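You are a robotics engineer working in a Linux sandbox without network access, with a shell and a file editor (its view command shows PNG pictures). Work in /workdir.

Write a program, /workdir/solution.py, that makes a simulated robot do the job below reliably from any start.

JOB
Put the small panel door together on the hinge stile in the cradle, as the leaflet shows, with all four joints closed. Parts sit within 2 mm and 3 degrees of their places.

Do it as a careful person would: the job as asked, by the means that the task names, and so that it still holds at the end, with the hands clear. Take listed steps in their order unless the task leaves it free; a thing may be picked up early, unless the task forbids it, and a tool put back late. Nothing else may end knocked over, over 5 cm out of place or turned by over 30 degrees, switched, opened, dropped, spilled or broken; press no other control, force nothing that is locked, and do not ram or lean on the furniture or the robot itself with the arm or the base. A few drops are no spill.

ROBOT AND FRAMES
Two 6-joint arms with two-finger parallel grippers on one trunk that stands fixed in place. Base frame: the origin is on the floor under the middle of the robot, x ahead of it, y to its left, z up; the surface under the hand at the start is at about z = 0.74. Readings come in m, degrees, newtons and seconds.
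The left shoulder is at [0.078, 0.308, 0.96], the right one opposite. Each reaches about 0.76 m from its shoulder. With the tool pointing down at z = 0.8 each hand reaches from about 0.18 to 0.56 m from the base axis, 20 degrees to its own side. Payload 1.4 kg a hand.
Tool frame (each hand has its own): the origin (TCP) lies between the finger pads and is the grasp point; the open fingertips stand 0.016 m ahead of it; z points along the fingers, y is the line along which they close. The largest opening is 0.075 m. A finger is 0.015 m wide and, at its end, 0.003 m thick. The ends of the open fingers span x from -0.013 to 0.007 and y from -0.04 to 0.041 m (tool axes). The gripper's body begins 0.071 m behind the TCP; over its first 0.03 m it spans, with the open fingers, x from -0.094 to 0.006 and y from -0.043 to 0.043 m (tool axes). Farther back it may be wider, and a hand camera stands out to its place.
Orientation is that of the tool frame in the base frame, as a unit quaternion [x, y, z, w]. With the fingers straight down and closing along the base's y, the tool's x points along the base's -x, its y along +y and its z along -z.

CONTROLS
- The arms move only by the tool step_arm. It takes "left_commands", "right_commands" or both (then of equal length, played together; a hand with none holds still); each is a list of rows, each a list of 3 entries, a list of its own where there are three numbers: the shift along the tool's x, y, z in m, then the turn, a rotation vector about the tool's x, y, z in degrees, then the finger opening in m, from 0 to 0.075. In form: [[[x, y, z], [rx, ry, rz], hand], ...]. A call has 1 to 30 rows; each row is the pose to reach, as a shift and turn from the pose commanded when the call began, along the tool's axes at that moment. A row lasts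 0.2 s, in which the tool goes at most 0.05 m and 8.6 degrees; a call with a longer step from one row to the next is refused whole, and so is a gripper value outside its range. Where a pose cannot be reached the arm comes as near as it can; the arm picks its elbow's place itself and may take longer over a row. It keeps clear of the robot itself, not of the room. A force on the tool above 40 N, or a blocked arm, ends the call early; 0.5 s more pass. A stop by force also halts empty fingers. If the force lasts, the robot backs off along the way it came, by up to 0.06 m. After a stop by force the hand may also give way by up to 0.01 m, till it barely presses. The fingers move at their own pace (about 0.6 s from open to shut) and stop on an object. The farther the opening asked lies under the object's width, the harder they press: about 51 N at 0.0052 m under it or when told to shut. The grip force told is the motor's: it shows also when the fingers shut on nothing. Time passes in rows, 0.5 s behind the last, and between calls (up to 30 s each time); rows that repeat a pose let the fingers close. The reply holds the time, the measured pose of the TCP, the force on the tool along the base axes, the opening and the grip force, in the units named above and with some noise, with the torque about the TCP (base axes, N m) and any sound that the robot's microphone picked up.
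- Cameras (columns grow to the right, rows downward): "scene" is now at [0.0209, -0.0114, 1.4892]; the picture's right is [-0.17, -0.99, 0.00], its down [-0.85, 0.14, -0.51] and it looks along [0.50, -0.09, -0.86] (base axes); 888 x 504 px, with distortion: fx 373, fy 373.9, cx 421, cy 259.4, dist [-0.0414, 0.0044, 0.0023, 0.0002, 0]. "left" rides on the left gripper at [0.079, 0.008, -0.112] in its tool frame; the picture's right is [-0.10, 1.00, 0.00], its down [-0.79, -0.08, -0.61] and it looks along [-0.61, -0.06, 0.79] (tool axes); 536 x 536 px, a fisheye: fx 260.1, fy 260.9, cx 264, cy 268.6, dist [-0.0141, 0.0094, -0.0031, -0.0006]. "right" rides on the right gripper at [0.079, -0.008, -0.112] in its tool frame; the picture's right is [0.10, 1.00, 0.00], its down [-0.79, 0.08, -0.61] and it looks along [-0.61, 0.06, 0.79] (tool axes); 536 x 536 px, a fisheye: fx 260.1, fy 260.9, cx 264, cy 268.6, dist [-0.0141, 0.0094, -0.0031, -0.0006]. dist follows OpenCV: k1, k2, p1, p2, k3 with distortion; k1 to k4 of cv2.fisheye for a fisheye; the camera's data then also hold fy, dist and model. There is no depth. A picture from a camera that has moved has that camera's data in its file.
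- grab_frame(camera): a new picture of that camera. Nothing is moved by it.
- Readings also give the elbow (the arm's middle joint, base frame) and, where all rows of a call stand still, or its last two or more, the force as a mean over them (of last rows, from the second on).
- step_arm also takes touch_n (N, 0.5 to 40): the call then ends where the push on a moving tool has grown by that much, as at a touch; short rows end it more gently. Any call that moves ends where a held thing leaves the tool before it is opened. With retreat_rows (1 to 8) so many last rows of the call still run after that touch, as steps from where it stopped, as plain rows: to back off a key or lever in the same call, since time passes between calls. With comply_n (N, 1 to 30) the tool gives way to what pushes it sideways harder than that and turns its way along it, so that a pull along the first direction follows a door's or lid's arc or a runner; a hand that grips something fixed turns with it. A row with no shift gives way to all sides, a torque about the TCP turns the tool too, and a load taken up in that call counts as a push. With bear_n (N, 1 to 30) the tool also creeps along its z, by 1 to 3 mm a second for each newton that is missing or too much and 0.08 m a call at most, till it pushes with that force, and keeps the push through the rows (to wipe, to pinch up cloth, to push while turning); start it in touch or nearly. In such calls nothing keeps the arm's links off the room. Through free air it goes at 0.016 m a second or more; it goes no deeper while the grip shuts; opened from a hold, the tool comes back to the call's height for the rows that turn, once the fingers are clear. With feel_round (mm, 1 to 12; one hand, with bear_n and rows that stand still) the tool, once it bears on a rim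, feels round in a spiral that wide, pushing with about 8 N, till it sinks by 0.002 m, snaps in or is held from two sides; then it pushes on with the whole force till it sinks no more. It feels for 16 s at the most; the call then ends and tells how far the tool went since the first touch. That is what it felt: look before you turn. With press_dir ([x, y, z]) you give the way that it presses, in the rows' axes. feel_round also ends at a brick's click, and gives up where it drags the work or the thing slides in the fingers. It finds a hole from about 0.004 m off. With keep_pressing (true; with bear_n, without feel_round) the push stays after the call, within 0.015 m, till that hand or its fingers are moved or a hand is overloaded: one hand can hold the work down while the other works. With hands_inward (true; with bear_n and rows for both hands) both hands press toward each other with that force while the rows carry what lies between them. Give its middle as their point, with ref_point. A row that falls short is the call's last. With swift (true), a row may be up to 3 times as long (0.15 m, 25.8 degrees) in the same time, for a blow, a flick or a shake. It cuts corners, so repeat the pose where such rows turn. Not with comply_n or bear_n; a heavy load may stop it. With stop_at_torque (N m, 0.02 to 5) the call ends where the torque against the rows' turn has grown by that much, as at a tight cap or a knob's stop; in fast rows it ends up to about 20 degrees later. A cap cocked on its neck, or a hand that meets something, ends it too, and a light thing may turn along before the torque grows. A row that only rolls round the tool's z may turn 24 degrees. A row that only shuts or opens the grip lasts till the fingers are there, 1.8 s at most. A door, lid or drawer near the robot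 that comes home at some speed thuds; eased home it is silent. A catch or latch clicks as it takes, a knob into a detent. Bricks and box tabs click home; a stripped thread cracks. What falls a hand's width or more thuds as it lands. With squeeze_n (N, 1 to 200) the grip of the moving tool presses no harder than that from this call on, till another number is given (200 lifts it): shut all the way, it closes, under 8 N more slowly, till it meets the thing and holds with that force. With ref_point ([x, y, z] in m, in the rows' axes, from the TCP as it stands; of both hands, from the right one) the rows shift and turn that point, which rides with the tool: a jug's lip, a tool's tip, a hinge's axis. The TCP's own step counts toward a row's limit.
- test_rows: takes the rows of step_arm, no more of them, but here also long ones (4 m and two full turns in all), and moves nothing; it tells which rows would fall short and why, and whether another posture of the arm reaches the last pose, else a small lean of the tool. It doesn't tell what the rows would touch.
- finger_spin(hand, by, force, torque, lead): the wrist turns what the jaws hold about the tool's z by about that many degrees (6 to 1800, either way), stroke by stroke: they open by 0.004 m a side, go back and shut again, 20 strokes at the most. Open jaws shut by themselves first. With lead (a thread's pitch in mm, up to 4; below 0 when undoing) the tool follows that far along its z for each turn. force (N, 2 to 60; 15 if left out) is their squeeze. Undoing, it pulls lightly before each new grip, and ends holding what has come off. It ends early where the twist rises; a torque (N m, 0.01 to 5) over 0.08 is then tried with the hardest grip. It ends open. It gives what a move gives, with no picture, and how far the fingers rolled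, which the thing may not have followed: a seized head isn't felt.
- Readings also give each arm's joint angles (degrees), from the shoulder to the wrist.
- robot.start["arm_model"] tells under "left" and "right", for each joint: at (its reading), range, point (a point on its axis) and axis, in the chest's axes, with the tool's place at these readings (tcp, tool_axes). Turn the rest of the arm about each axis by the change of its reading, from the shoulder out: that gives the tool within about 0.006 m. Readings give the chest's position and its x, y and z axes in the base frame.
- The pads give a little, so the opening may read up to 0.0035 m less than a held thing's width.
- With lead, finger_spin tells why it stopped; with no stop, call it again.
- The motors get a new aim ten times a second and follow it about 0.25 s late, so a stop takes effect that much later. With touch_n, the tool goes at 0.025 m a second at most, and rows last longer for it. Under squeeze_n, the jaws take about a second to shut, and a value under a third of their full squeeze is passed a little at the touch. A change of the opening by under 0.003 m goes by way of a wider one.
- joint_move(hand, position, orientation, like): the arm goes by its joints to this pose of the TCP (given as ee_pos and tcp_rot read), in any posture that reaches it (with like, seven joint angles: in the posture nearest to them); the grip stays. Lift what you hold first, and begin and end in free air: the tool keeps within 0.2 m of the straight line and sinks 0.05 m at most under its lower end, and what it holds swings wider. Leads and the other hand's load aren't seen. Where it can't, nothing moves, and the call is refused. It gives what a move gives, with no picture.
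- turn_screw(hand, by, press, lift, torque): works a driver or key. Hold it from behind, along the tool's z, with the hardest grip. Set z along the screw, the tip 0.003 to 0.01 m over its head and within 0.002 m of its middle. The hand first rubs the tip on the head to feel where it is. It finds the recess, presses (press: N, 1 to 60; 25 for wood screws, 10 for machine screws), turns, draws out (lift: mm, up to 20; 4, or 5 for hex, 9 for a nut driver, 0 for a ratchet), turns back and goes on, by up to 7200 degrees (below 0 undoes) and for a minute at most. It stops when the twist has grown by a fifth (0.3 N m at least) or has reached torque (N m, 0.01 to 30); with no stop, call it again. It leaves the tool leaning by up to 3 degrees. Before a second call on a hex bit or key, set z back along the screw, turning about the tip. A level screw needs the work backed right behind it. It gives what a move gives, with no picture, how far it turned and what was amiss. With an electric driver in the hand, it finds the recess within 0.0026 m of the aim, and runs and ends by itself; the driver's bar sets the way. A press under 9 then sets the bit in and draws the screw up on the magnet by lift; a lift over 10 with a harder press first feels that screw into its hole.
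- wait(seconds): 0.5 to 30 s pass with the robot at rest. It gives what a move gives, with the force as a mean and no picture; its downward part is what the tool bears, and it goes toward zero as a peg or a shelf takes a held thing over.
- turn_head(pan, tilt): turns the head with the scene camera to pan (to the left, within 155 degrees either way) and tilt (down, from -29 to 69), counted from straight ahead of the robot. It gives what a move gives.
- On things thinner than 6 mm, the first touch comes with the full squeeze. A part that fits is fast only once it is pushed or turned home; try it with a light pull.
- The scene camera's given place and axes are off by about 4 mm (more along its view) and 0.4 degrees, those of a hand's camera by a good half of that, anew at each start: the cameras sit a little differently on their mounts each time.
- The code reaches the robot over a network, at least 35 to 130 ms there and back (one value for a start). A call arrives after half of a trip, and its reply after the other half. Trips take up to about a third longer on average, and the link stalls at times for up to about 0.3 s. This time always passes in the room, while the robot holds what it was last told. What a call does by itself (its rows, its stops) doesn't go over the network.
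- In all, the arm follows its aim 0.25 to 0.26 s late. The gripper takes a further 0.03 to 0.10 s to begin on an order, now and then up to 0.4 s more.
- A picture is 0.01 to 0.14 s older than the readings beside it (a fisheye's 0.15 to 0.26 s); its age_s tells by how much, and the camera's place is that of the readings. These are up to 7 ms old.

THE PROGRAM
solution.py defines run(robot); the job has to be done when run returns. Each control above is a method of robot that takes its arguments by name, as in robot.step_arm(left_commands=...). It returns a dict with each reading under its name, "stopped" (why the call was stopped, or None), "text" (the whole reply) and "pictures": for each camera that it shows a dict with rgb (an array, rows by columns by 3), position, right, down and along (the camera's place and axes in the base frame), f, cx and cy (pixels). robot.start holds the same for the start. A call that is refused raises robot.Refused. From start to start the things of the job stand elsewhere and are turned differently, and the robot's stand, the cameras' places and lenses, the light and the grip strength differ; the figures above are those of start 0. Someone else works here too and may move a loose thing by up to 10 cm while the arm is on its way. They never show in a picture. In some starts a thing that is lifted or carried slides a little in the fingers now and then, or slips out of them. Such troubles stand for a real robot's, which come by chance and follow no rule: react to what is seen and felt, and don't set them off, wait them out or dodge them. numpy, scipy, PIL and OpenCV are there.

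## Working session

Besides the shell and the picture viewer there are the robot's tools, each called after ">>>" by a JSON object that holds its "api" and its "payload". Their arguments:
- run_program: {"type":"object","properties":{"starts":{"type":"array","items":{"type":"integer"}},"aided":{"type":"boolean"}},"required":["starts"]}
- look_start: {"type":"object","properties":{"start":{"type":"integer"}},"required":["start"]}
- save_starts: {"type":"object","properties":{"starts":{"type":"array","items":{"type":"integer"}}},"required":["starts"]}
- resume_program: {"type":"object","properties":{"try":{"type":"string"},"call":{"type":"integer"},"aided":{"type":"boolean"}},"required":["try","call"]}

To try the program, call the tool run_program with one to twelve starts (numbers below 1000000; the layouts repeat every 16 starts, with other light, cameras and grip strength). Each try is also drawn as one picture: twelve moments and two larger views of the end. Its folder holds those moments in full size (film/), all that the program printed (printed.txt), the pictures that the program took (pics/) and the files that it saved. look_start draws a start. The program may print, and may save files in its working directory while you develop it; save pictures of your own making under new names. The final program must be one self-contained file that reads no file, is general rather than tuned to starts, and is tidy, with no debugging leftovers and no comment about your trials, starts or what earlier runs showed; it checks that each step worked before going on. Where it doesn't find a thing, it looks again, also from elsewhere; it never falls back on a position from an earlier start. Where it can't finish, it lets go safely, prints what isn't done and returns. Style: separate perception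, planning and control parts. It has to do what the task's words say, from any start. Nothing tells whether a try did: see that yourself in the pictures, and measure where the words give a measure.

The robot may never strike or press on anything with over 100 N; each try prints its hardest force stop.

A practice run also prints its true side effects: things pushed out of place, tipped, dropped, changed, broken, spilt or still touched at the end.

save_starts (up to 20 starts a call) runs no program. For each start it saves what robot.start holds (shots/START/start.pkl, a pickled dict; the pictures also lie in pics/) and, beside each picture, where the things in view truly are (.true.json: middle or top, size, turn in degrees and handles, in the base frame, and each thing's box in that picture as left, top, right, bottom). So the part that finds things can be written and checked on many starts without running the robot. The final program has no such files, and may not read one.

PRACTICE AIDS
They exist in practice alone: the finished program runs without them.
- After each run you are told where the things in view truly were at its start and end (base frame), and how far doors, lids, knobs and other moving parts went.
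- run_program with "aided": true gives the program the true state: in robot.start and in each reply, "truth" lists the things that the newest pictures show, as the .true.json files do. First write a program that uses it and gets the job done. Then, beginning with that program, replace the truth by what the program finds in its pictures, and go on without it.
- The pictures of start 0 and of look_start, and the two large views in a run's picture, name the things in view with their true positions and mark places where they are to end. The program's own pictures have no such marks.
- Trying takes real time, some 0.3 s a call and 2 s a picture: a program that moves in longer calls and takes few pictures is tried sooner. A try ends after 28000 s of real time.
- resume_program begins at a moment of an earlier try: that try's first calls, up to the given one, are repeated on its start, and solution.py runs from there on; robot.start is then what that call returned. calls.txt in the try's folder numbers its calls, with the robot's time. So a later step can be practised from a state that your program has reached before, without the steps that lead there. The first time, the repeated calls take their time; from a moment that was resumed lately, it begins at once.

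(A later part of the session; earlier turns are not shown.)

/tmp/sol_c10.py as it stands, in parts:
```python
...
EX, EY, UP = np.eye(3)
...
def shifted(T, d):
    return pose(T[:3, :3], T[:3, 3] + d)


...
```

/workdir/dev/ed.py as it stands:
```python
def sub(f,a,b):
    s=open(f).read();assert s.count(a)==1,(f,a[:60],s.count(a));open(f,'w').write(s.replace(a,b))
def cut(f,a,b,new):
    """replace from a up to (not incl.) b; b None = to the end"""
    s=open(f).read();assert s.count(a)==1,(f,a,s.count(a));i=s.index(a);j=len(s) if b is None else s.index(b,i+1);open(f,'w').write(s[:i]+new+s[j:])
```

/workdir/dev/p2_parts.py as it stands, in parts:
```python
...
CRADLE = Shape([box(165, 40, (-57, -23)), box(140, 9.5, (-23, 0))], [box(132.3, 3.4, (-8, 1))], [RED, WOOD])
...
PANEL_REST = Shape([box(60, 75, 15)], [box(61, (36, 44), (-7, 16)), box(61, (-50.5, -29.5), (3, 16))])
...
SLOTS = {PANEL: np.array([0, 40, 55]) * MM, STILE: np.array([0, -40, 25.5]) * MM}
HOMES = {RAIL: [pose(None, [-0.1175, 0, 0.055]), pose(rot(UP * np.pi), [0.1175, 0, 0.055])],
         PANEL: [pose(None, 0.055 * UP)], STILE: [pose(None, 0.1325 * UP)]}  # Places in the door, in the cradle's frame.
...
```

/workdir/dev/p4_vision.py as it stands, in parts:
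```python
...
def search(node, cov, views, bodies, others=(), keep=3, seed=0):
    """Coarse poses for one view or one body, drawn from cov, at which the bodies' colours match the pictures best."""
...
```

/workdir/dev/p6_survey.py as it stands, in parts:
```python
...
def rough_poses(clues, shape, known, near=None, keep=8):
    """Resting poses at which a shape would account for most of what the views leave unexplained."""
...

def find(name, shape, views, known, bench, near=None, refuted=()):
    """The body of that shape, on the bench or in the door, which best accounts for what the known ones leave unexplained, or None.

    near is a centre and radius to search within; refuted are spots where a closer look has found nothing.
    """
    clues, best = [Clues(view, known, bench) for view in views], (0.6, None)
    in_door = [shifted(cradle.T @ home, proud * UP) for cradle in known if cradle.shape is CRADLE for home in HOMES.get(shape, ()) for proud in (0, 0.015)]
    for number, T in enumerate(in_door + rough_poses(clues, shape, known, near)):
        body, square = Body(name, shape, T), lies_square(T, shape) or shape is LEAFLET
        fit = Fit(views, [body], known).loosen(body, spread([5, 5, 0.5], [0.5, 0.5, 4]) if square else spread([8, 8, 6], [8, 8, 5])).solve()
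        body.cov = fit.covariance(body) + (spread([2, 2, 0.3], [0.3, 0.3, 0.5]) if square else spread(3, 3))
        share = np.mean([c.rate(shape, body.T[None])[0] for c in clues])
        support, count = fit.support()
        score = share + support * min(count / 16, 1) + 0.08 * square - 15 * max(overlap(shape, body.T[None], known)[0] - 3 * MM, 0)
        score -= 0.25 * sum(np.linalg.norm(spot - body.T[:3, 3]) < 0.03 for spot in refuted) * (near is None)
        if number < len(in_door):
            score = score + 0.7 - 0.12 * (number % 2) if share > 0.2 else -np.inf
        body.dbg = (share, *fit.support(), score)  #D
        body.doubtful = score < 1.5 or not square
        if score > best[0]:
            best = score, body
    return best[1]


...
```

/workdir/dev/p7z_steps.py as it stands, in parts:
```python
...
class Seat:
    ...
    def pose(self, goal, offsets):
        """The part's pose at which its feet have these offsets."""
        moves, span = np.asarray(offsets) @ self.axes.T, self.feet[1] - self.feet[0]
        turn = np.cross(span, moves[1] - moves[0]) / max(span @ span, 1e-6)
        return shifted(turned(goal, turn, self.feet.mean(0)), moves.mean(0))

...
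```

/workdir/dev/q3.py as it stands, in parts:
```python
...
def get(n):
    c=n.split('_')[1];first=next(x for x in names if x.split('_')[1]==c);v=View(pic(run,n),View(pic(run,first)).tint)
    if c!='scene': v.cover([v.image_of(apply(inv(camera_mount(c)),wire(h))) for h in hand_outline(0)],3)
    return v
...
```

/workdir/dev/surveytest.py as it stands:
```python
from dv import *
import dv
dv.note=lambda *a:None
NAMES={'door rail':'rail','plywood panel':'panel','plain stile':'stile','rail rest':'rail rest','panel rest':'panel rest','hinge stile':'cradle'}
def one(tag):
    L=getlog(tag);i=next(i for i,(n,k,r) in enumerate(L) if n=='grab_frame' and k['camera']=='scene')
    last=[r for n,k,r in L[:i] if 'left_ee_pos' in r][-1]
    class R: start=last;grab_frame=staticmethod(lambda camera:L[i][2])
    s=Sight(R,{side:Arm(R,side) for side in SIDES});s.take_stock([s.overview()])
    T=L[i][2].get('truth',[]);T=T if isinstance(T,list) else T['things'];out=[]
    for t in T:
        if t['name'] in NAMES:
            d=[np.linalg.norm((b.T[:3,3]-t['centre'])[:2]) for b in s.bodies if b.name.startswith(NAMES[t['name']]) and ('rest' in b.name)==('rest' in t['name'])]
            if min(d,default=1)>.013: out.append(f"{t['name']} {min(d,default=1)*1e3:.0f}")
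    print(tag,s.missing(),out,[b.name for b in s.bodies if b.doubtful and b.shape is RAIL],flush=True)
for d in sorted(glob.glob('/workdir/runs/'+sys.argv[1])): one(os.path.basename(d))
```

```bash
cd /workdir/dev; python - <<'E'
from ed import *
sub('p6_survey.py','''def find(name, shape, views''','''def likely_poses(shape, known):
    """Yields the places made for a shape, in the door or along a slot of the rest, each with the head start that it gets in a search."""
    for body in known:
        if body.shape is CRADLE:
            for home, proud in itertools.product(HOMES.get(shape, ()), (0, 0.015)):
                yield shifted(body.T @ home, proud * UP), 0.7 - 8 * proud
        if body.shape is PANEL_REST and shape in SLOTS:
            for aside in np.linspace(-0.03, 0.03, 5):
                yield body.T @ pose(None, SLOTS[shape] + aside * EX), 0.55 - abs(aside)


def find(name, shape, views''')
cut('p6_survey.py',"    in_door = [shifted","        body, square =","""    for T, head_start in [*likely_poses(shape, known), *zip(rough_poses(clues, shape, known, near), itertools.repeat(0))]:
""")
sub('p6_survey.py',"""        if number < len(in_door):
            score = score + 0.7 - 0.12 * (number % 2) if share > 0.2 else -np.inf
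""","""        if head_start:
            score = score + head_start if share > 0.2 else -np.inf
""")
E
python q3.py | grep -v view; (python surveytest.py '03[0-2]_*' > /tmp/sv_new.txt 2>&1; echo done >> /tmp/sv_new.txt) &
cat findtest.py
```

```text
434_scene ('443_right', '440_right') (array([  0.31,   0.47, 291.  ,   1.19]), array([-0.12,  0.12,  0.35]), array([-0.  , -0.01,  1.  ]))
434_scene ('443_right', '440_right') (array([  0.31,   0.47, 291.  ,   1.19]), array([-0.12,  0.12,  0.35]), array([-0.  , -0.01,  1.  ]))
449_scene () (array([ 0.28,  0.48, 46.  ,  1.22]), array([-1.96,  1.7 ,  3.79]), array([-0.  , -0.01,  1.  ]))
449_scene () (array([ 0.28,  0.48, 46.  ,  1.22]), array([-1.96,  1.7 ,  3.79]), array([-0.  , -0.01,  1.  ]))
451_scene () (array([ 0.31,  0.52, 58.  ,  1.29]), array([-1.91,  1.91,  3.69]), array([-0.  , -0.01,  1.  ]))
451_scene () (array([ 0.31,  0.52, 58.  ,  1.29]), array([-1.91,  1.91,  3.69]), array([-0.  , -0.01,  1.  ]))
457_scene () (array([ 0.28,  0.54, 52.  ,  1.28]), array([-1.85,  1.83,  3.69]), array([-0.  , -0.01,  1.  ]))
457_scene () (array([ 0.28,  0.54, 52.  ,  1.28]), array([-1.85,  1.83,  3.69]), array([-0.  , -0.01,  1.  ]))
(np.float64(0.45055416830149114), np.int64(210)) 1.0
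from dv import *
for f in sorted(glob.glob('/tmp/find_*.pkl')):
  for c in pickle.load(open(f,'rb')):
    V=[]
    for d in c['views']: v=View.__new__(View);vars(v).update(d);V.append(v)
    b=Bench.__new__(Bench);vars(b).update(c['bench']);known=[Body(n,globals()[s],T) for n,s,T in c['known']];o=[];t=time.time()
    for k in range(int(sys.argv[1])):
        B=find(c['name'],globals()[c['shape']],V,known,b,c['near'])
        o.append('None' if B is None else f"{np.linalg.norm(B.T[:3,3]-c['truth'][0]['centre'])*1e3:.0f}mm top{(B.corners[:,2].max()-c['truth'][0]['foot_top_z'][1])*1e3:+.0f} {B.dbg[3]:.2f}")
    print(f[-7:-4],c['call'],len(V),' | '.join(o),f'{(time.time()-t)/len(o):.1f}s',flush=True)
```

```bash
cd /workdir/dev; cat p7_plan.py
```

```text
# ======================================================================================================
# Planning: clearance and paths
# ======================================================================================================

def part_balls(shape):
    """Balls along the rim of each of a part's flat blocks."""
    centres, radii = [], []
    for lo, hi in shape.blocks:
        r = (hi[1] - lo[1]) / 2
        xs, zs = (np.linspace(lo[k] + r, hi[k] - r, 2 + int((hi[k] - lo[k] - 2 * r) / (18 * MM))) for k in (0, 2))
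        rim = [(x, 0, z) for x, z in itertools.product(xs, zs) if x in xs[[0, -1]] or z in zs[[0, -1]]]
        centres += rim
        radii += [r] * len(rim)
    return np.array(centres), np.array(radii)


def gaps(centres, radii, other_centres, other_radii):
    """Least gap between each of a stack of ball sets and one other set."""
    squared = (centres ** 2).sum(-1)[..., None] + (other_centres ** 2).sum(-1) - 2 * centres @ other_centres.T
    return (np.sqrt(np.maximum(squared, 0)) - radii[:, None] - other_radii).min((-1, -2))


class Space:
    """The room that one arm has, with a given finger opening and load, among bodies and the other arm."""

    TIP_LEEWAY = 6 * MM
    TRUNK = Body('trunk', Shape([box(70, 70, (850, 1600)), box((-200, 165), 458, (785, 868)),
                                 box((0, 130), (235, 365), (850, 960)), box((0, 130), (-365, -235), (850, 960))]), np.eye(4))

    def __init__(self, calibration, bench, bodies, width, load=None, other=None):
        self.calibration, self.bench, self.bodies = calibration, bench, list(bodies)
        self.other, self.load = other, load
        self.centres, self.radii = hand_balls(width)
        self.tips = np.flatnonzero((self.centres[:, 2] > 0))
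        if load is not None:
            centres, radii = part_balls(load.shape)
            self.centres, self.radii = np.vstack([self.centres, apply(load.T, centres)]), np.concatenate([self.radii, radii])

    def balls(self, q):
        calibration = self.calibration
        links, radii = arm_balls(calibration.side, q + calibration.bend(q))
        centres = np.concatenate([place(calibration.tool(q), self.centres), apply(calibration.base, links)], 1)
        return centres.astype(np.float32), np.concatenate([self.radii, radii]).astype(np.float32)

    def clearance(self, q):
        """Least gap to anything for each of a stack of postures."""
        return np.concatenate([np.zeros(0)] + [self._clearance(q[i:i + 300]) for i in range(0, len(q), 300)])

    def _clearance(self, q):
        centres, radii = self.balls(q)
        height = self.bench.distance(centres) - radii
        height[:, self.tips] += self.TIP_LEEWAY
        gap = height.min(1)
        own = len(self.radii)
        gap = np.minimum(gap, (np.linalg.norm(centres[:, :own] - centres[:, own, None], axis=-1) - radii[:own] - radii[own]).min(1))
        for body in self.bodies + [self.TRUNK]:
            balls = np.r_[:own, own + 4:len(radii)] if body is self.TRUNK else slice(None)
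            gap = np.minimum(gap, (body.distance(centres[:, balls]) - radii[balls]).min(1))
        return gap if self.other is None else np.minimum(gap, gaps(centres, radii, *self.other) - 14 * MM)

    def rate(self, poses):
        """Joint angles, joint slack in degrees and clearance for each of a stack of tool poses."""
        q = self.calibration.joints(poses)
        room, gap = self.calibration.slack(q), np.full(len(q), -1.0)
        gap[room > 0] = self.clearance(q[room > 0])
        return q, room, gap

    def way_out(self, q, margin):
        """Postures, from q on, along the straight line that best leads into the open; a part in a seat goes up."""
        tool, first = self.calibration.tool(q), self.clearance(q[None])[0]
        back, reaches = -tool[:3, 2], np.arange(0, 0.17 if self.load else 0.11, 0.005)
        ways = [UP] if self.load and first < 0 else [back, unit(UP + back + 1e-3 * EX), UP, unit(UP - EX)]
        best = -np.inf, q[None]
        for direction in ways if first < margin else []:
            way, room, gap = self.rate(np.array([shifted(tool, reach * direction) for reach in reaches]))
            way[0], gap[0], room[0] = q, first, 1
            count = np.cumprod((room > 0) & ((gap > first - 2 * MM) | (len(ways) == 1))).sum()
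            gap = np.minimum(gap[:count], margin)
            best = max(best, (gap.sum() + gap.max() * (len(reaches) - count), way[:gap.argmax() + 1]), key=lambda option: option[0])
        return best[1]

    def path(self, start, goal, margin):
        """Postures to pass on a clear way: straight out of a tight start, through the open, and straight into a tight goal."""
        out, back = self.way_out(start, margin), self.way_out(goal, margin)[::-1]
        crossing = (self._crossing(out[-1], back[0], margin, self._safety)
                    or self._crossing(out[-1], back[0], margin - 0.01, self.clearance))
        if not crossing:
            raise Trouble(f'there is no clear way for the {self.calibration.side} arm')
        return [*out[1::2], out[-1], *crossing, *back[1:-1:2], goal]

    def _safety(self, q):
        """The clearance, which for a loaded hand also counts how far the load is from leaving the bench."""
        if not self.load:
            return self.clearance(q)
        return np.minimum(self.clearance(q), self.bench.inside((self.calibration.tool(q) @ self.load.T)[:, :3, 3]) - 0.03)

    def _crossing(self, start, goal, margin, clearance):
        """Postures to pass on a clear way, if one is found; close to its ends the way may be as tight as they are."""
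        ends = np.array([start, goal])
        tight, spots = clearance(ends) - 2 * MM, self.calibration.tool(ends)
        weights = np.array([1, 1, 0.7, 0.5, 0.4, 0.25])

        def clear(a, b):
            q = np.linspace(a, b, 2 + int(np.abs((b - a) * weights).sum() / (2.5 * DEG)))
            tools = self.calibration.tool(q)
            away = np.linalg.norm(tools[:, None, :3] - spots[:, :3], axis=-2) @ [0.05, 0.05, 0.05, 1]
            return (clearance(q) >= np.minimum(margin, (tight + 0.25 * away).min(1))).all()

        if clear(start, goal):
            return [goal]
        trees = [[(start, None)], [(goal, None)]]
        for attempt in range(1000):
            grown, met = trees[attempt % 2], trees[1 - attempt % 2]
            if attempt % 6 < 4:
                T = self.calibration.tool(grown[RANDOM.integers(len(grown))][0])
                aim = self.calibration.joints(nudged(T, RANDOM.normal([-.04, 0, .07, 0, 0, 0], [.06, .06, .06, .25, .25, .25])))
            else:
                aim = RANDOM.uniform(np.array([-60, -30, 50, -70, 20, -110]) * DEG, np.array([70, 50, 160, 80, 160, 110]) * DEG)
            if self.calibration.slack(aim) < 2:
                continue
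            near = min(grown, key=lambda node: np.linalg.norm((node[0] - aim) * weights))
            aim = near[0] + (aim - near[0]) * min(1, 30 * DEG / np.linalg.norm((aim - near[0]) * weights))
            if not clear(near[0], aim):
                continue
            grown.append((aim, near))
            far = min(met, key=lambda node: np.linalg.norm((node[0] - aim) * weights))
            if clear(aim, far[0]):
                way = self._trace(grown[-1])[::-1] + self._trace(far)
                return self._shorten(way[::-1] if attempt % 2 else way, clear)
        return []

    @staticmethod
    def _trace(node):
        way = []
        while node is not None:
            way.append(node[0])
            node = node[1]
        return way

    @staticmethod
    def _shorten(way, clear):
        kept, i = [], 0
        while i < len(way) - 1:
            i = next(j for j in range(len(way) - 1, i, -1) if j == i + 1 or clear(way[i], way[j]))
            kept.append(way[i])
        return kept


def viewpoint(space, current, targets, hiders, merit, margin, distance=(0.13, 0.3)):
    """The merit and the posture for the best look at the target points; merit rates a stack of camera positions."""
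    calibration, count, middle = space.calibration, 6000, targets.mean(0)
    sight = RANDOM.normal(size=(count, 3))
    sight[:, 2] = -np.abs(sight[:, 2]) + 0.1
    sight /= np.linalg.norm(sight, axis=1, keepdims=True)
    eyes = middle - sight * RANDOM.uniform(distance[0], distance[1] + 0.15, (count, 1))
    down = np.cross(sight, np.cross(UP + 0.8 * EX + 0.7 * RANDOM.normal(size=(count, 3)), sight))
    down /= np.linalg.norm(down, axis=1, keepdims=True)
    askew = Rotation.from_rotvec(RANDOM.uniform([-0.65, -0.35, 0], [-0.25, 0.35, 0], (count, 3))).as_matrix()
    cameras = np.tile(np.eye(4), (count, 1, 1))
    cameras[:, :3, :3], cameras[:, :3, 3] = np.stack([np.cross(down, sight), down, sight], -1) @ askew, eyes
    q, room, gap = space.rate(cameras @ inv(calibration.mount))
    local = (targets - eyes[:, None]) @ cameras[:, :3, :3]
    local /= np.linalg.norm(local, axis=-1, keepdims=True)
    framed = (local[..., 2] > np.cos(53 * DEG)) & (local[..., 1] < -0.14 + 0.35 * np.maximum(np.abs(local[..., 0]) - 0.35, 0))
    score = (merit(eyes) + 4 * framed.mean(1) + 0.03 * np.minimum(room, 15) - 0.25 * np.abs(q - current).sum(1) / np.pi
             - 8 * np.maximum(np.linalg.norm(eyes - middle, axis=1) - distance[1], 0))
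    order = [i for i in np.argsort(-np.nan_to_num(score, nan=-99)) if room[i] > 5 and gap[i] > margin][:250]
    hidden = [np.any([body.hides(eyes[i], targets) for body in hiders], 0).mean() for i in order]
    return max(((score[i] - 6 * share, q[i]) for i, share in zip(order, hidden)), key=lambda found: found[0], default=(-np.inf, None))
```

```bash
cd /workdir/dev; sed -n 1,260p p7z_steps.py
```

```text
# ======================================================================================================
# Planning: how to hold a part and bring it to its place
# ======================================================================================================

Grip = collections.namedtuple('Grip', 'T width opening askew', defaults=[None])
Approach = collections.namedtuple('Approach', 'poses widths rise merit')
Plan = collections.namedtuple('Plan', 'merit steps')
NO_PLAN = Plan(-np.inf, [])
RISE = 0.032


class Grips:
    """All ways to hold a shape by two opposite faces: the tool's pose in the shape's frame, the width and the firmness."""

    PAD = np.array([(x, 0, z) for x in (-6, 0, 5) for z in (14, 10, 6, 2, -2, -6)]) * MM
    TIP = np.array([(-8, 0, 16), (7, 0, 16)]) * MM

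    def __init__(self, shape):
        half, e, columns = shape.blocks[0, 1], np.eye(3), []
        centres, radii = hand_balls(OPEN)
        solid = centres[:, 2] < -0.07
        for axis in np.flatnonzero(half < 0.03):
            a, b = (axis + 1) % 3, (axis + 2) % 3
            ticks = [np.linspace(-1, 1, 5 if half[k] < 0.03 else 7 if half[k] < 0.06 else 13) * (half[k] - min(8 * MM, 0.4 * half[k])) for k in (a, b)]
            spots = np.array([pose(None, u * e[a] + v * e[b]) for u, v in itertools.product(*ticks)])
            turns = np.array([frame((0, 0, 0), np.cos(turn) * e[a] + np.sin(turn) * e[b], flip * e[axis])
                              for turn, flip in itertools.product(np.arange(0, 360, 7.5) * DEG, (1, -1))])
            stack = backed((spots[:, None] @ turns).reshape(-1, 4, 4), 8 * MM)
            covered = (np.abs(place(stack, self.PAD)) < half).all(-1).mean(1)
            room = (Body('part', shape, np.eye(4)).distance(place(stack, centres[solid])) - radii[solid]).min(1)
            keep = (covered > 0.45) & (room > 9 * MM)
            kinds = axis * len(turns) + np.tile(np.arange(len(turns)), len(spots))
            firmness = covered - 1 - 4 * np.linalg.norm(stack[:, :3, 3], axis=1)
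            shallow = (np.abs(place(stack, self.TIP)) < half - 2.5 * MM).all((1, 2))
            columns.append([v[keep] for v in (stack, np.full(len(stack), 2 * half[axis]), firmness, kinds, shallow)])
        self.poses, self.widths, self.firmness, self.kinds, self.shallow = map(np.concatenate, zip(*columns))

    def including(self, grip):
        """A copy with one more grip at its end."""
        more = copy.copy(self)
        for name, value in dict(poses=grip.T, widths=grip.width, firmness=0, kinds=-1, shallow=False).items():
            setattr(more, name, np.concatenate([getattr(self, name), [value]]))
        return more

    def shortlist(self, merit, reaches=1):
        """The best usable grip for each direction of the hand and each of so many reaches along the part."""
        order = np.argsort(-merit)[:np.isfinite(merit).sum()]
        kinds = 3 * self.kinds + (reaches > 1) * np.sign(np.round(self.poses[:, :3, 3].sum(1) / 0.12))
        return order[np.unique(kinds[order], return_index=True)[1]]


def backed(poses, distance):
    """Tool poses drawn back along their own z."""
    return poses @ pose(None, -distance * UP)


def raised(poses, height):
    return pose(None, height * UP) @ poses


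def touching(spot, y, roll, tilt):
    """The tool's pose with its fingertips on a level face at the spot, tilted about y and rolled by so many degrees."""
    T = backed(frame(spot, -UP, y) @ pose(rot(EY * tilt * DEG) @ rot(UP * roll * DEG)), 0.016)
    return raised(T, spot[2] - apply(T, np.array(list(itertools.product((-8, 7), (-3, 3), (16,)))) * MM)[:, 2].min())


def pressing(calibrations, bench, bodies, spot):
    """The side and the tool pose with which the spot is best pressed from above."""
    options = []
    for side, calibration in calibrations.items():
        across = np.cross(UP, spot - [0.06, 0.3 * SIDES[side], 0])
        tools = np.array([touching(spot, across, roll, tilt) for roll in (0, -45, 45) for tilt in range(0, -71, -7)])
        _, room, gap = Space(calibration, bench, bodies, 0).rate(np.concatenate([raised(tools, 0.008), raised(tools, 0.03)]))
        room, gap = room.reshape(2, -1).min(0), gap.reshape(2, -1).min(0)
        merit = np.where((room > 2) & (gap > 3 * MM), np.minimum(room, 10) / 40 - tools[:, 2, 2], -np.inf)
        options.append((merit.max(), side, tools[merit.argmax()]))
    merit, side, T = max(options, key=lambda option: option[0])
    if not np.isfinite(merit):
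        raise Trouble('no hand reaches the spot to press on')
    return side, T


def over_bench(bench, tools):
    """Whether the fingertips are off the bench and the camera looks over it, for each of a stack of tool poses."""
    camera, tips = place(tools, np.array([CAMERA_BALLS[-1, :3], 0.015 * UP])).swapaxes(0, 1)
    return (camera[:, 2] > TABLE_Z + 0.018) & (bench.distance(tips) > 0)


def ease(calibration, bench, bodies, tools, widths, rise=RISE):
    """How easily an arm takes or leaves a part with the tool at each of the poses: merit, at best 0, and finger opening."""
    shape = tools.shape[:-2]
    tools, widths = tools.reshape(-1, 4, 4), np.broadcast_to(widths, shape).ravel()
    merit, opening = np.full(len(tools), -np.inf), np.zeros(len(tools))
    index = np.flatnonzero(over_bench(bench, tools))
    index = index[calibration.room(raised(tools[index], rise)) > 1]
    tools = tools[index]
    q = calibration.joints(np.stack([tools, raised(tools, rise), backed(tools, 0.02), backed(tools, 0.04)], 1))
    room = calibration.slack(q).min(1)
    for width in np.unique(widths):
        rows = np.flatnonzero((room > 1) & (widths[index] == width))
        shut = Space(calibration, bench, bodies, width).clearance(q[rows, 0])
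        rows, shut = rows[shut > 2 * MM], shut[shut > 2 * MM]
        for spare in (14 * MM, 9 * MM, 5.5 * MM):
            gap = np.minimum(shut, Space(calibration, bench, bodies, width + 2 * spare).clearance(q[rows].reshape(-1, 6)).reshape(-1, 4).min(1))
            value = np.sqrt(np.minimum(room[rows] / 12, 1)) + 2 * np.sqrt(np.clip(np.minimum(gap, spare) / (11 * MM), 0, 1)) - 3
            better = (gap > 2 * MM) & (value > merit[index[rows]])
            merit[index[rows[better]]], opening[index[rows[better]]] = value[better], width + 2 * spare
            rows, shut = rows[gap < np.minimum(shut, 9 * MM)], shut[gap < np.minimum(shut, 9 * MM)]
    return merit.reshape(shape), opening.reshape(shape)


def in_sight(tools, mount, points):
    """For each of a stack of tool poses, the share of the points that its camera sees past the fingers."""
    cameras = tools @ mount
    local = directions((points - cameras[:, None, :3, 3]) @ cameras[:, :3, :3])
    return ((local[..., 2] > np.cos(54 * DEG)) & (local[..., 1] < -0.12 + 0.6 * np.maximum(np.abs(local[..., 0]) - 0.2, 0))).mean(1)


class Seat:
    """Where a part is to be set down: its pose, the two feet that lead the way, and their heights in mm on the way down.

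    short lists the heights at which it may be let go; below the height guided, it cannot fall out any more.
    """

    def __init__(self, home, axes, feet, heights, flips=(), short=(0,), snug=True):
        self.home, self.axes, self.feet, self.heights = home, axes[:3, :3], apply(axes, feet), np.array(heights) * MM
        self.goals = [home] + [home @ pose(rot(axis * np.pi)) for axis in flips]
        self.short, self.snug, self.top, self.entered = short, snug, self.heights.max(), False
        self.guided = 1.3 * max(short) + 9 * MM

    @classmethod
    def in_door(cls, shape, cradle, end=0):
        home = cradle @ HOMES[shape][end > 0]
        if shape is RAIL:
            return cls(home, cradle, [(end * 0.1175, 0, -0.022)] * 2, [(28, 28), (17, 17), (9, 9), (0, 0)], [EX])
        if shape is PANEL:
            return cls(home, cradle, [(-0.1, 0, -0.007), (0.1, 0, -0.007)],
                       [(145, 145), (131, 131), (122, 126), (112, 120), (108, 110), (60, 60), (13, 13), (0, 0)], [EX, EY, UP], (0, 0.012, 0.025, 0.04, 0.055))
        return cls(home, cradle, [(-0.1175, 0, 0.11), (0.1175, 0, 0.11)], [(29, 29), (26, 31), (17, 25), (17, 17), (9, 9), (0, 0)], [UP])

    @classmethod
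    def at_rest(cls, shape, T):
        """On the bench, or in a slot of the panel rest if the part is above the bench there."""
        floor = (shape.corners @ T[2, :3]).min()
        if T[2, 3] + floor < TABLE_Z + 2 * MM:
            return cls(T, pose(None, T[:3, 3]), [floor * UP] * 2, [(20, 20), (0, 0)], snug=False)
        depth = 22 if shape is PANEL else 12
        return cls(T, T, [(-0.06, 0, floor), (0.06, 0, floor)], [(depth + 7, depth + 7), (depth - 5, depth + 2), (depth - 6, depth - 6), (0, 0)])

    def rest_of_way(self, T):
        """This seat for a part at T that is on its way in already."""
        rest, now = copy.copy(self), self.offsets(T)[:, 2]
        rest.heights = np.vstack([now, self.heights[(self.heights < now - 2 * MM).all(1) | ~self.heights.any(1)]])
        rest.goals, rest.top, rest.entered = [self.nearest(T)], now.max(), True
        rest.short = [short for short in self.short if short < max(now.min() - 0.01, MM)]
        return rest

    def nearest(self, T):
        return min(self.goals, key=lambda goal: apart(goal, T)[1])

    def offsets(self, T):
        """Where each foot of a part at T is from its place, along the seat's axes."""
        return (apply(T @ inv(self.nearest(T)), self.feet) - self.feet) @ self.axes

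    def pose(self, goal, offsets):
        """The part's pose at which its feet have these offsets."""
        moves, span = np.asarray(offsets) @ self.axes.T, self.feet[1] - self.feet[0]
        turn = np.cross(span, moves[1] - moves[0]) / max(span @ span, 1e-6)
        return shifted(turned(goal, turn, self.feet.mean(0)), moves.mean(0))

    def holds(self, T, height=3.5 * MM):
        """Whether a part at T is in this seat and no higher than that."""
        offsets = self.offsets(T)
        return apart(self.nearest(T), T)[1] < 8 * DEG and np.abs(offsets[:, :2]).max() < 6 * MM and offsets[:, 2].max() < height


class Planner:
    """Chooses arm, grip and steps in between that bring one part from where it is to one of the fittings."""

    GRIPS = {shape: Grips(shape) for shape in (RAIL, PANEL, STILE)}
    DETOUR, SCOOPS = 0.8, np.array([17, 30, 42]) * DEG

    def __init__(self, calibrations, bench, bodies, part, seats, holder=None, mishaps=()):
        """holder is the side and the grip, if the part is in a hand already; mishaps are sides and tool poses that failed."""
        self.calibrations, self.bench, self.bodies, self.part = calibrations, bench, bodies, part
        self.holder, self.mishaps = holder, mishaps
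        self.grips = self.GRIPS[part.shape] if holder is None else self.GRIPS[part.shape].including(holder[1])
        self.flat = part.shape is PANEL and abs(part.T[2, 1]) > 0.7 and holder is None
        self.rise = 0 if any(seat.entered for seat in seats) else RISE
        self.approaches = [Approach(self.grips.poses, self.grips.widths, 0, np.zeros(len(self.grips.poses)))]
        self.approaches += [self._scoop(angle) for angle in self.SCOOPS if self.flat]
        self.fits = {side: self._fits(side, seats) for side in calibrations}

    def _scoop(self, angle):
        """No hand gets level with a lying panel, so the fingers come tipped down by an angle; the panel swings into line on lifting."""
        tips = np.array([turned(np.eye(4), way * angle * EX, 4 * MM * UP) for way in (-1, 1)])
        poses = self.grips.poses @ tips[1 * (self.grips.poses[:, :3, 1] @ self.part.T[2, :3] > 0)]
        width = (24 * np.tan(angle) + 6 / np.cos(angle)) * MM
        centres, radii = hand_balls(width + 11 * MM)
        clear = (self.part.at(np.eye(4)).distance(place(poses, centres)) - radii).min(1) > MM
        depth = (self.part.shape.bounds[1] - np.abs(poses[:, :3, 3]))[:, ::2].min(1)
        merit = -1.5 * angle ** 2 - 40 * np.maximum(0.012 - depth, 0)
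        return Approach(poses, np.full(len(poses), width), 0.2 * np.sin(angle) - 0.02, np.where(clear, merit, -np.inf))

    def _ease(self, side, T, chosen=slice(None), rise=RISE, approach=None):
        """Merit and opening for the chosen grips, with the part at T or at each of a stack of poses."""
        poses, widths, extra, merit = approach or self.approaches[0]
        tools = T[..., None, :, :] @ poses[chosen]
        easy, opening = ease(self.calibrations[side], self.bench, self.bodies, tools, widths[chosen], rise + extra)
        return easy + merit[chosen] - self.distrust(side, tools), opening

    def _taking(self, side, T, chosen=slice(None)):
        """For each approach, the merits and openings for taking the part with the chosen grips."""
        return np.stack([self._ease(side, T, chosen, self.rise, approach) for approach in self.approaches], 1)

    def distrust(self, side, tools):
        """A penalty for each of a stack of tool poses, which grows with the mishaps at poses like it."""
        count = sum((np.linalg.norm(tools[..., :3, 3] - T[:3, 3], axis=-1) < 0.045)
                    & ((tools[..., :3, :3] * T[:3, :3]).sum((-1, -2)) > 1 + 2 * np.cos(20 * DEG))
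                    for failed, T in self.mishaps if failed == side)
        return 0.35 * count ** 2

    def _takes(self, side):
        if self.holder is None:
            return self._taking(side, self.part.T)[0].max(0)
        merit = np.full(len(self.grips.poses), -np.inf)
        merit[-1] = 0 if side == self.holder[0] else -np.inf
        return merit

    def _fits(self, side, seats):
        """For each grip, the merit of fitting the part with it and the step that does so."""
        calibration, merits, steps = self.calibrations[side], [], []
        if not seats:
            return np.full(len(self.grips.poses), -np.inf), []
        for seat in seats:
            for goal, short in itertools.product(seat.goals, seat.short):
                merit, opening = self._ease(side, raised(goal, short), rise=seat.top + 4 * MM - short)
                seen = in_sight(goal @ self.grips.poses, calibration.mount, np.linspace(*seat.feet, 3) + 0.01 * UP)
                merits.append(merit + 0.7 * (seen - 1) + self.grips.firmness - 25 * short)
                steps.append((seat, goal, short, opening))
        return np.max(merits, 0), [('fit', side, *steps[k][:3], steps[k][3][i]) for i, k in enumerate(np.argmax(merits, 0))]

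    def _grip(self, i, opening):
        return Grip(self.grips.poses[i], self.grips.widths[i], opening)

    def _take(self, side, i):
        merits, openings = self._taking(side, self.part.T, [i])[..., 0]
        k = merits.argmax()
        grip = self._grip(i, openings[k])._replace(askew=self.approaches[k].poses[i] if k else None)
        return 'take', side, grip, self.rise + self.approaches[k].rise

    def _onward(self, places):
        """For each of a stack of resting poses, the merit of taking the part from there straight to its place."""
        best = np.full(len(places), -np.inf)
        for side, (merit, _) in self.fits.items():
            chosen = self.grips.shortlist(np.where(self.grips.shallow, merit, -np.inf), 3)
            best = np.maximum(best, (self._ease(side, places, chosen)[0] + merit[chosen]).max(1, initial=-np.inf))
        return best

    def _resting_places(self):
```

```bash
cd /workdir/dev; sed -n 260,500p p7z_steps.py
```

```text
    def _resting_places(self):
        """Poses at which the part can be left: on the bench, or in its slot in the panel rest."""
        shape, places = self.part.shape, []
        if shape is not PANEL:
            count = 2500
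            stances = [stance(shape, roll, 90) for roll in (0, 180)] + ([stance(shape)] if shape is STILE else [stance(shape, roll, 90) for roll in (90, 270)])
            spots = RANDOM.uniform([0.28, -0.5, 0], [0.64, 0.55, 0], (count, 3))
            poses = spun(np.array(stances)[RANDOM.integers(len(stances), size=count)], RANDOM.uniform(0, 2 * np.pi, count), spots)
            inside = self.bench.inside(place(poses, shape.corners[0])).min(1)
            places += list(poses[np.minimum(self.room(poses), inside) > 0.025][:300])
        for rest in self.bodies:
            if rest.shape is PANEL_REST and shape is not RAIL:
                places += [rest.T @ pose(rot(UP * turn), SLOTS[shape] + along * EX) for turn in (0, np.pi) for along in (0, -0.03, 0.03)]
        return np.array(places).reshape(-1, 4, 4)

    def room(self, poses, trim=0):
        """The gap between the other things and the part, trimmed all round by so much, at each of the poses."""
        centres, radii = part_balls(self.part.shape)
        points = place(poses, centres - np.clip(centres, -trim, trim)).astype(np.float32)
        return (np.min([body.distance(points) for body in self.bodies], 0) - radii).min(1)

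    def worth(self, places):
        """How good each of a stack of poses, all in the part's present stance, is for going on from."""
        grips, tools = self.grips, self.part.T @ self.grips.poses
        if self.part.shape is PANEL:
            chosen = RANDOM.permutation(np.flatnonzero(np.isfinite(self.approaches[-1].merit) & grips.shallow))[:500]
        else:
            usable = (np.abs(tools[:, 2, 1]) < 0.5) & over_bench(self.bench, tools) & grips.shallow
            chosen = grips.shortlist(np.where(usable, grips.firmness, -np.inf), 3)
        taking = np.max([self._taking(side, places, chosen)[0].max((0, 2), initial=-np.inf) for side in self.calibrations], 0)
        return taking - 2 if self.flat else np.maximum(self._onward(places), taking - 2)

    def _direct(self, takes):
        best = NO_PLAN
        for side, merit in takes.items():
            total = merit + self.fits[side][0]
            i = total.argmax()
            if total[i] > best.merit:
                best = Plan(total[i], [self._take(side, i), self.fits[side][1][i]])
        return best

    def _relay(self, takes, dead_end):
        """Puts the part down where it can be taken with a better grip; dead_end is the merit of a place where it can't."""
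        places, best = self._resting_places(), NO_PLAN
        onward = np.maximum(self._onward(places), dead_end - 10 * np.linalg.norm(places[:, :2, 3] - [0.4, 0.2], axis=1))
        for side, merit in takes.items():
            chosen = self.grips.shortlist(merit + self.grips.firmness)
            if len(chosen) and len(places):
                lay, release = self._ease(side, places, chosen)
                total = (merit + self.grips.firmness)[chosen] + lay + onward[:, None] - self.DETOUR
                k, j = np.unravel_index(total.argmax(), total.shape)
                if total[k, j] > best.merit:
                    best = Plan(total[k, j], [self._take(side, chosen[j]),
                                              ('fit', side, Seat.at_rest(self.part.shape, places[k]), places[k], 0, release[k, j])])
        return best

    def _hand_over(self, takes, giver, taker):
        """Passes the part through the air to the other hand, which fits it."""
        grips, merit, count = self.grips, takes[giver], 1200
        first, second = grips.shortlist(merit + grips.firmness, 2), grips.shortlist(self.fits[taker][0], 2)
        if not len(first) or not len(second):
            return NO_PLAN
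        centres, radii = hand_balls(0.05)
        room = np.array([gaps(place(grips.poses[second], centres), radii, apply(grips.poses[i], centres), radii) for i in first])
        pairs = np.where(room > 22 * MM, 30 * np.minimum(room - 0.04, 0), -np.inf) + (merit + grips.firmness)[first, None] + self.fits[taker][0][second]
        rows, columns = np.unravel_index(np.argsort(-pairs, axis=None)[:min(np.isfinite(pairs).sum(), 300)], pairs.shape)
        if not len(rows):
            return NO_PLAN
        picks = RANDOM.integers(len(rows), size=20 * count)
        first, second, merits = first[rows[picks]], second[columns[picks]], pairs[rows[picks], columns[picks]] - self.DETOUR
        places = np.tile(np.eye(4), (len(picks), 1, 1))
        places[:, :3, :3] = Rotation.random(len(picks), random_state=RANDOM).as_matrix()
        places[:, :3, 3] = RANDOM.uniform([0.06, -0.12, 0.9], [0.17, 0.12, 1.1], (len(picks), 3)) + self.bench.overhang(0 * UP) * EX
        both = [(self.calibrations[side], places @ grips.poses[chosen], grips.widths[chosen]) for side, chosen in ((giver, first), (taker, second))]
        usable = np.flatnonzero(np.min([c.room(tools) for c, tools, _ in both], 0) > 8)[:count]
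        usable = usable[self.room(places[usable]) > 0.04]
        merits = merits[usable] + sum(ease(c, self.bench, self.bodies, tools[usable], widths[usable], 0.01)[0] for c, tools, widths in both)
        for k, total in sorted(zip(usable, merits), key=lambda item: -item[1])[:60]:
            (centres, radii), (other, other_radii) = (Space(c, None, [], 0.05).balls(c.joints(tools[k:k + 1])) for c, tools, _ in both)
            if gaps(centres, radii, other[0], other_radii)[0] > 22 * MM:
                i, j = first[k], second[k]
                return Plan(total, [self._take(giver, i), ('hand_over', giver, places[k], self._grip(j, grips.widths[j] + 0.028)),
                                    self.fits[taker][1][j]])
        return NO_PLAN

    def put_down(self, rise):
        """Any way to leave the part somewhere; if it is not in a hand yet, it is first lifted by so much."""
        self.rise = rise
        takes = {side: self._takes(side) for side in self.calibrations}
        plans = [self._relay(takes, -20)]
        if not plans[0].steps:
            seats = [Seat.at_rest(self.part.shape, T) for T in self._resting_places()[-12:]]
            self.fits = {side: self._fits(side, seats) for side in self.calibrations}
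            plans += [self._hand_over(takes, *sides) for sides in itertools.permutations(self.calibrations)]
        return max(plans, key=lambda plan: plan.merit).steps[self.holder is not None:]

    def plan(self):
        takes = {side: self._takes(side) for side in self.calibrations}
        plans = [self._direct(takes)]
        if self.rise and plans[0].merit < -2:
            plans.append(self._relay(takes, -5))
        if self.rise and max(plan.merit for plan in plans) < -3:
            plans += [self._hand_over(takes, *sides) for sides in itertools.permutations(self.calibrations)]
        best = max(plans, key=lambda plan: plan.merit)
        if self.holder is None and self.rise and (max(merit.max() for merit in takes.values()) < -0.8 or not best.steps):
            for brushing in (0, 8 * MM, 18 * MM):
                best = Slider(self, brushing).improve(best)
                if best.steps:
                    break
        return Plan(best.merit, best.steps[self.holder is not None:])


class Slider:
    """Plans how to slide a lying part under the fingertips to where it can be taken, on a grid of shifts and turns."""

    STEP, COST = np.array([0.015, 0.015, 15 * DEG]), np.array([2.5, 2.5, 0.25])
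    TILTS = (0, -20, -32, -39, -43)  # Tilted farther, the fingers touch with their smooth backs instead of their pads.

    def __init__(self, planner, brushing):
        """brushing is how far the part may have to give way to things that it passes; with it, its very ends may be touched too."""
        self.planner, self.part, self.brushing = planner, planner.part, brushing
        self.ends = [end * (self.part.shape.bounds[1].max() - 6 * MM) for end in (-1, 1) if brushing]
        self.size = np.array([37, 57, 15] if self.part.shape is RAIL else [61, 121, 1])  # The longer parts don't turn under two fingertips.
        self.moves = (np.indices(self.size).reshape(3, -1).T - self.size // 2) * self.STEP
        self.places, self.here = self._moved(self.moves), len(self.moves) // 2
        self.least_room = np.clip(planner.room(self.part.T[None], brushing)[0] - MM, -5 * MM, 0 if brushing else 6 * MM)

    def _moved(self, moves):
        return spun(np.tile(self.part.T, (len(moves), 1, 1)), moves[:, 2], moves * [1, 1, 0])

    def _space(self, side, width):
        return Space(self.planner.calibrations[side], self.planner.bench, self.planner.bodies, width)

    def _top(self, offset):
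        """The point of the part's upper face at a level offset from its middle."""
        column = self.part.T[:3, 3] + offset + np.outer(np.arange(0.06, -0.06, -0.5 * MM), UP)
        return column[np.argmax(self.part.distance(column) < 0)]

    def _passable(self):
        """The places at which the part lies free and safe on the bench, and a fingertip can get at it."""
        planner, half = self.planner, self.part.shape.blocks[0, 1]
        cells = np.flatnonzero(planner.bench.inside(self.places[:, :3, 3]) > (0.008 if self.part.shape is PANEL else 0.045))
        cells = cells[planner.room(self.places[cells], self.brushing) > self.least_room]
        passable, top = np.arange(len(self.places)) == self.here, self._top(0 * UP)[2]
        for along, tilt, side in itertools.product([0, 0.6 * half.max(), -0.6 * half.max()] + self.ends, (-43, -30, -10), SIDES):
            cells = cells[~passable[cells]]
            spots = place(self.places[cells], along * np.eye(3)[[half.argmax()]])[:, 0] * [1, 1, 0]
            headings = np.arctan2(spots[:, 1] - 0.3 * SIDES[side], spots[:, 0] - 0.06)
            tools = spun(np.tile(np.eye(4), (len(cells), 1, 1)), headings, spots) @ touching((top + 2 * MM) * UP, EY, 0, tilt)
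            _, room, gap = self._space(side, 0).rate(tools)
            passable[cells] = (room > 1) & (gap > 5 * MM)
        return passable

    def _spread(self, values, passable):
        """For each place, the best of the values less the cost of sliding to where it holds."""
        costs = np.linalg.norm(np.moveaxis(np.indices((3, 3, 3)) - 1, 0, -1) * self.STEP * self.COST, axis=-1)
        values = np.maximum(values, -99).reshape(self.size)
        for _ in range(self.size.max() + 15):
            values = np.where(passable.reshape(self.size), ndimage.grey_dilation(values, structure=-costs, mode='nearest'), -99)
        return values.ravel()

    def _values(self):
        """For each place, the merit of having the part there: to take it, or to slide it on."""
        passable = self._passable()
        cost = -self._spread(np.where(np.arange(len(passable)) == self.here, 0.0, -99), passable)
        cells = np.flatnonzero(cost < 50)
        if self.part.shape is PANEL:
            cells = cells[self.planner.bench.overhang(self.places[cells, :3, 3]) > -0.04]
        cells = cells[np.argsort(RANDOM.exponential(size=len(cells)) * np.exp(4 * cost[cells]))[:400]]
        worth = np.full(len(passable), -np.inf)
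        worth[[*cells, self.here]] = self.planner.worth(self.places[[*cells, self.here]])
        return worth, self._spread(worth, passable)

    def _fingertips(self, side, width):
        """Tool poses, in the part's frame, that put the tips of the open or shut fingers on its top, and how far off its middle."""
        T, half = self.part.T, self.part.shape.blocks[0, 1]
        axis, outward = unit(T[:3, half.argmax()] * [1, 1, 0]), unit((T[:3, 3] - [0.06, 0.3 * SIDES[side], 0]) * [1, 1, 0])
        across = np.cross(axis, UP) * np.sign(np.cross(axis, UP) @ outward + 1e-9)
        breadth, length = np.abs(across @ T[:3, :3]) @ half, 0.8 * half.max() - 0.47 * width
        spots = [along * length * axis - near * max(breadth - 0.014, 0) * across for along in (0, -1, 1) for near in (0, 0.7, 1.15)]
        spots += [end * axis for end in self.ends if not width]
        skews = (0,) if breadth < 0.02 else (0, -20, 20) if breadth < 0.04 else range(-75, 76, 30)
        turns = ([(np.cross(UP, across), skew, roll) for skew in skews for roll in (0, 180)] if width else
                 [(np.cross(UP, outward), 0, roll) for roll in (0, -45, 45, -75, 75, -105, 105)])
        choices = [(spot, turn, tilt) for spot, turn, tilt in itertools.product(map(self._top, spots), turns, self.TILTS)
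                   if abs(turn[2]) in (0, 45, 180) or tilt >= -20]
        tools = np.array([touching(spot, rot(UP * skew * DEG) @ y, roll, tilt) for spot, (y, skew, roll), tilt in choices])
        off_middle = np.array([np.linalg.norm((choice[0] - T[:3, 3])[:2]) for choice in choices]) / half.max()
        _, room, gap = self._space(side, width).rate(np.concatenate([tools, raised(tools, 0.02)]))
        usable = ((room > 1) & (gap > 5 * MM)).reshape(2, -1).all(0)
        return inv(T) @ tools[usable], off_middle[usable]

    def _drag(self, side, width, values):
        """The best single slide; the part can be turned only under two fingertips apart."""
        planner, (hands, off_middle) = self.planner, self._fingertips(side, width)
        near = np.linalg.norm(self.moves[:, :2], axis=1) < (0.2 if width else 0.14)
        values = np.where(near & ((width > 0) | (self.moves[:, 2] == 0)), values, -np.inf)
        cells = np.argsort(-values)[:np.isfinite(values).sum()]
        reached = planner.calibrations[side].room(self.places[cells[:2500], None] @ hands).max(1, initial=0) > 1
        cells = cells[:2500][reached]
        if not len(cells):
            return NO_PLAN
        trails = np.stack([self._moved(s * self.moves[cells]) for s in np.linspace(0, 1, 9)], 1)
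        free = np.flatnonzero(planner.room(trails.reshape(-1, 4, 4), self.brushing).reshape(len(cells), -1).min(1) > self.least_room)[:250]
        cells, tools = cells[free], trails[free][:, None] @ hands[:, None]
        room = planner.calibrations[side].room(np.concatenate([tools, raised(tools[:, :, -1:], 0.02)], 2)).min(-1)
        supported = planner.bench.inside(tools[:, :, -1, :3, 3]) > 0.3 * width
        comfort = np.where((room > 1) & supported, np.sqrt(np.clip(room / 12, 0, 1)) - 1 - (0.5 if width else 1) * off_middle, -np.inf)
        comfort -= 2.5 * planner.distrust(side, self.part.T @ hands)
        choice = np.argsort(-comfort - RANDOM.uniform(0, 0.3, comfort.shape), axis=1)[:, :8]
        tools, comfort = tools[np.arange(len(cells))[:, None], choice], np.take_along_axis(comfort, choice, 1)
        comfort[self._space(side, width).rate(tools.reshape(-1, 4, 4))[2].reshape(tools.shape[:3]).min(-1, initial=1) < 5 * MM] = -np.inf
        if not np.isfinite(comfort).any():
            return NO_PLAN
        total = values[cells, None] + 0.4 * comfort - planner.DETOUR * (1 if width else 1.3)
        k, j = np.unravel_index(total.argmax(), total.shape)
        return Plan(total[k, j], [('drag', side, tools[k, j], width)])

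    def improve(self, plan):
        """A slide, if that leads to something better than the plan."""
        if self.part.corners[:, 2].max() > TABLE_Z + 0.075:
            return plan
        worth, prospects = self._values()
        costs = np.linalg.norm(self.moves * self.COST, axis=1)
        values = np.maximum(worth - costs, prospects - self.planner.DETOUR - 0.3 * costs)
        if self.part.shape is RAIL and abs(self.part.T[2, 0]) > 0.8:
            values[costs < 0.15] = -np.inf  # On its edge, a rail only rocks under a short push.
        values[(prospects < prospects[self.here] + 0.03) | (prospects < -50)] = -np.inf
        drag = max((self._drag(side, width, values) for side in SIDES for width in (0.055, 0)), key=lambda option: option.merit)
        return drag if drag.merit > max(plan.merit, worth[self.here] if plan.steps else -np.inf) else plan
```

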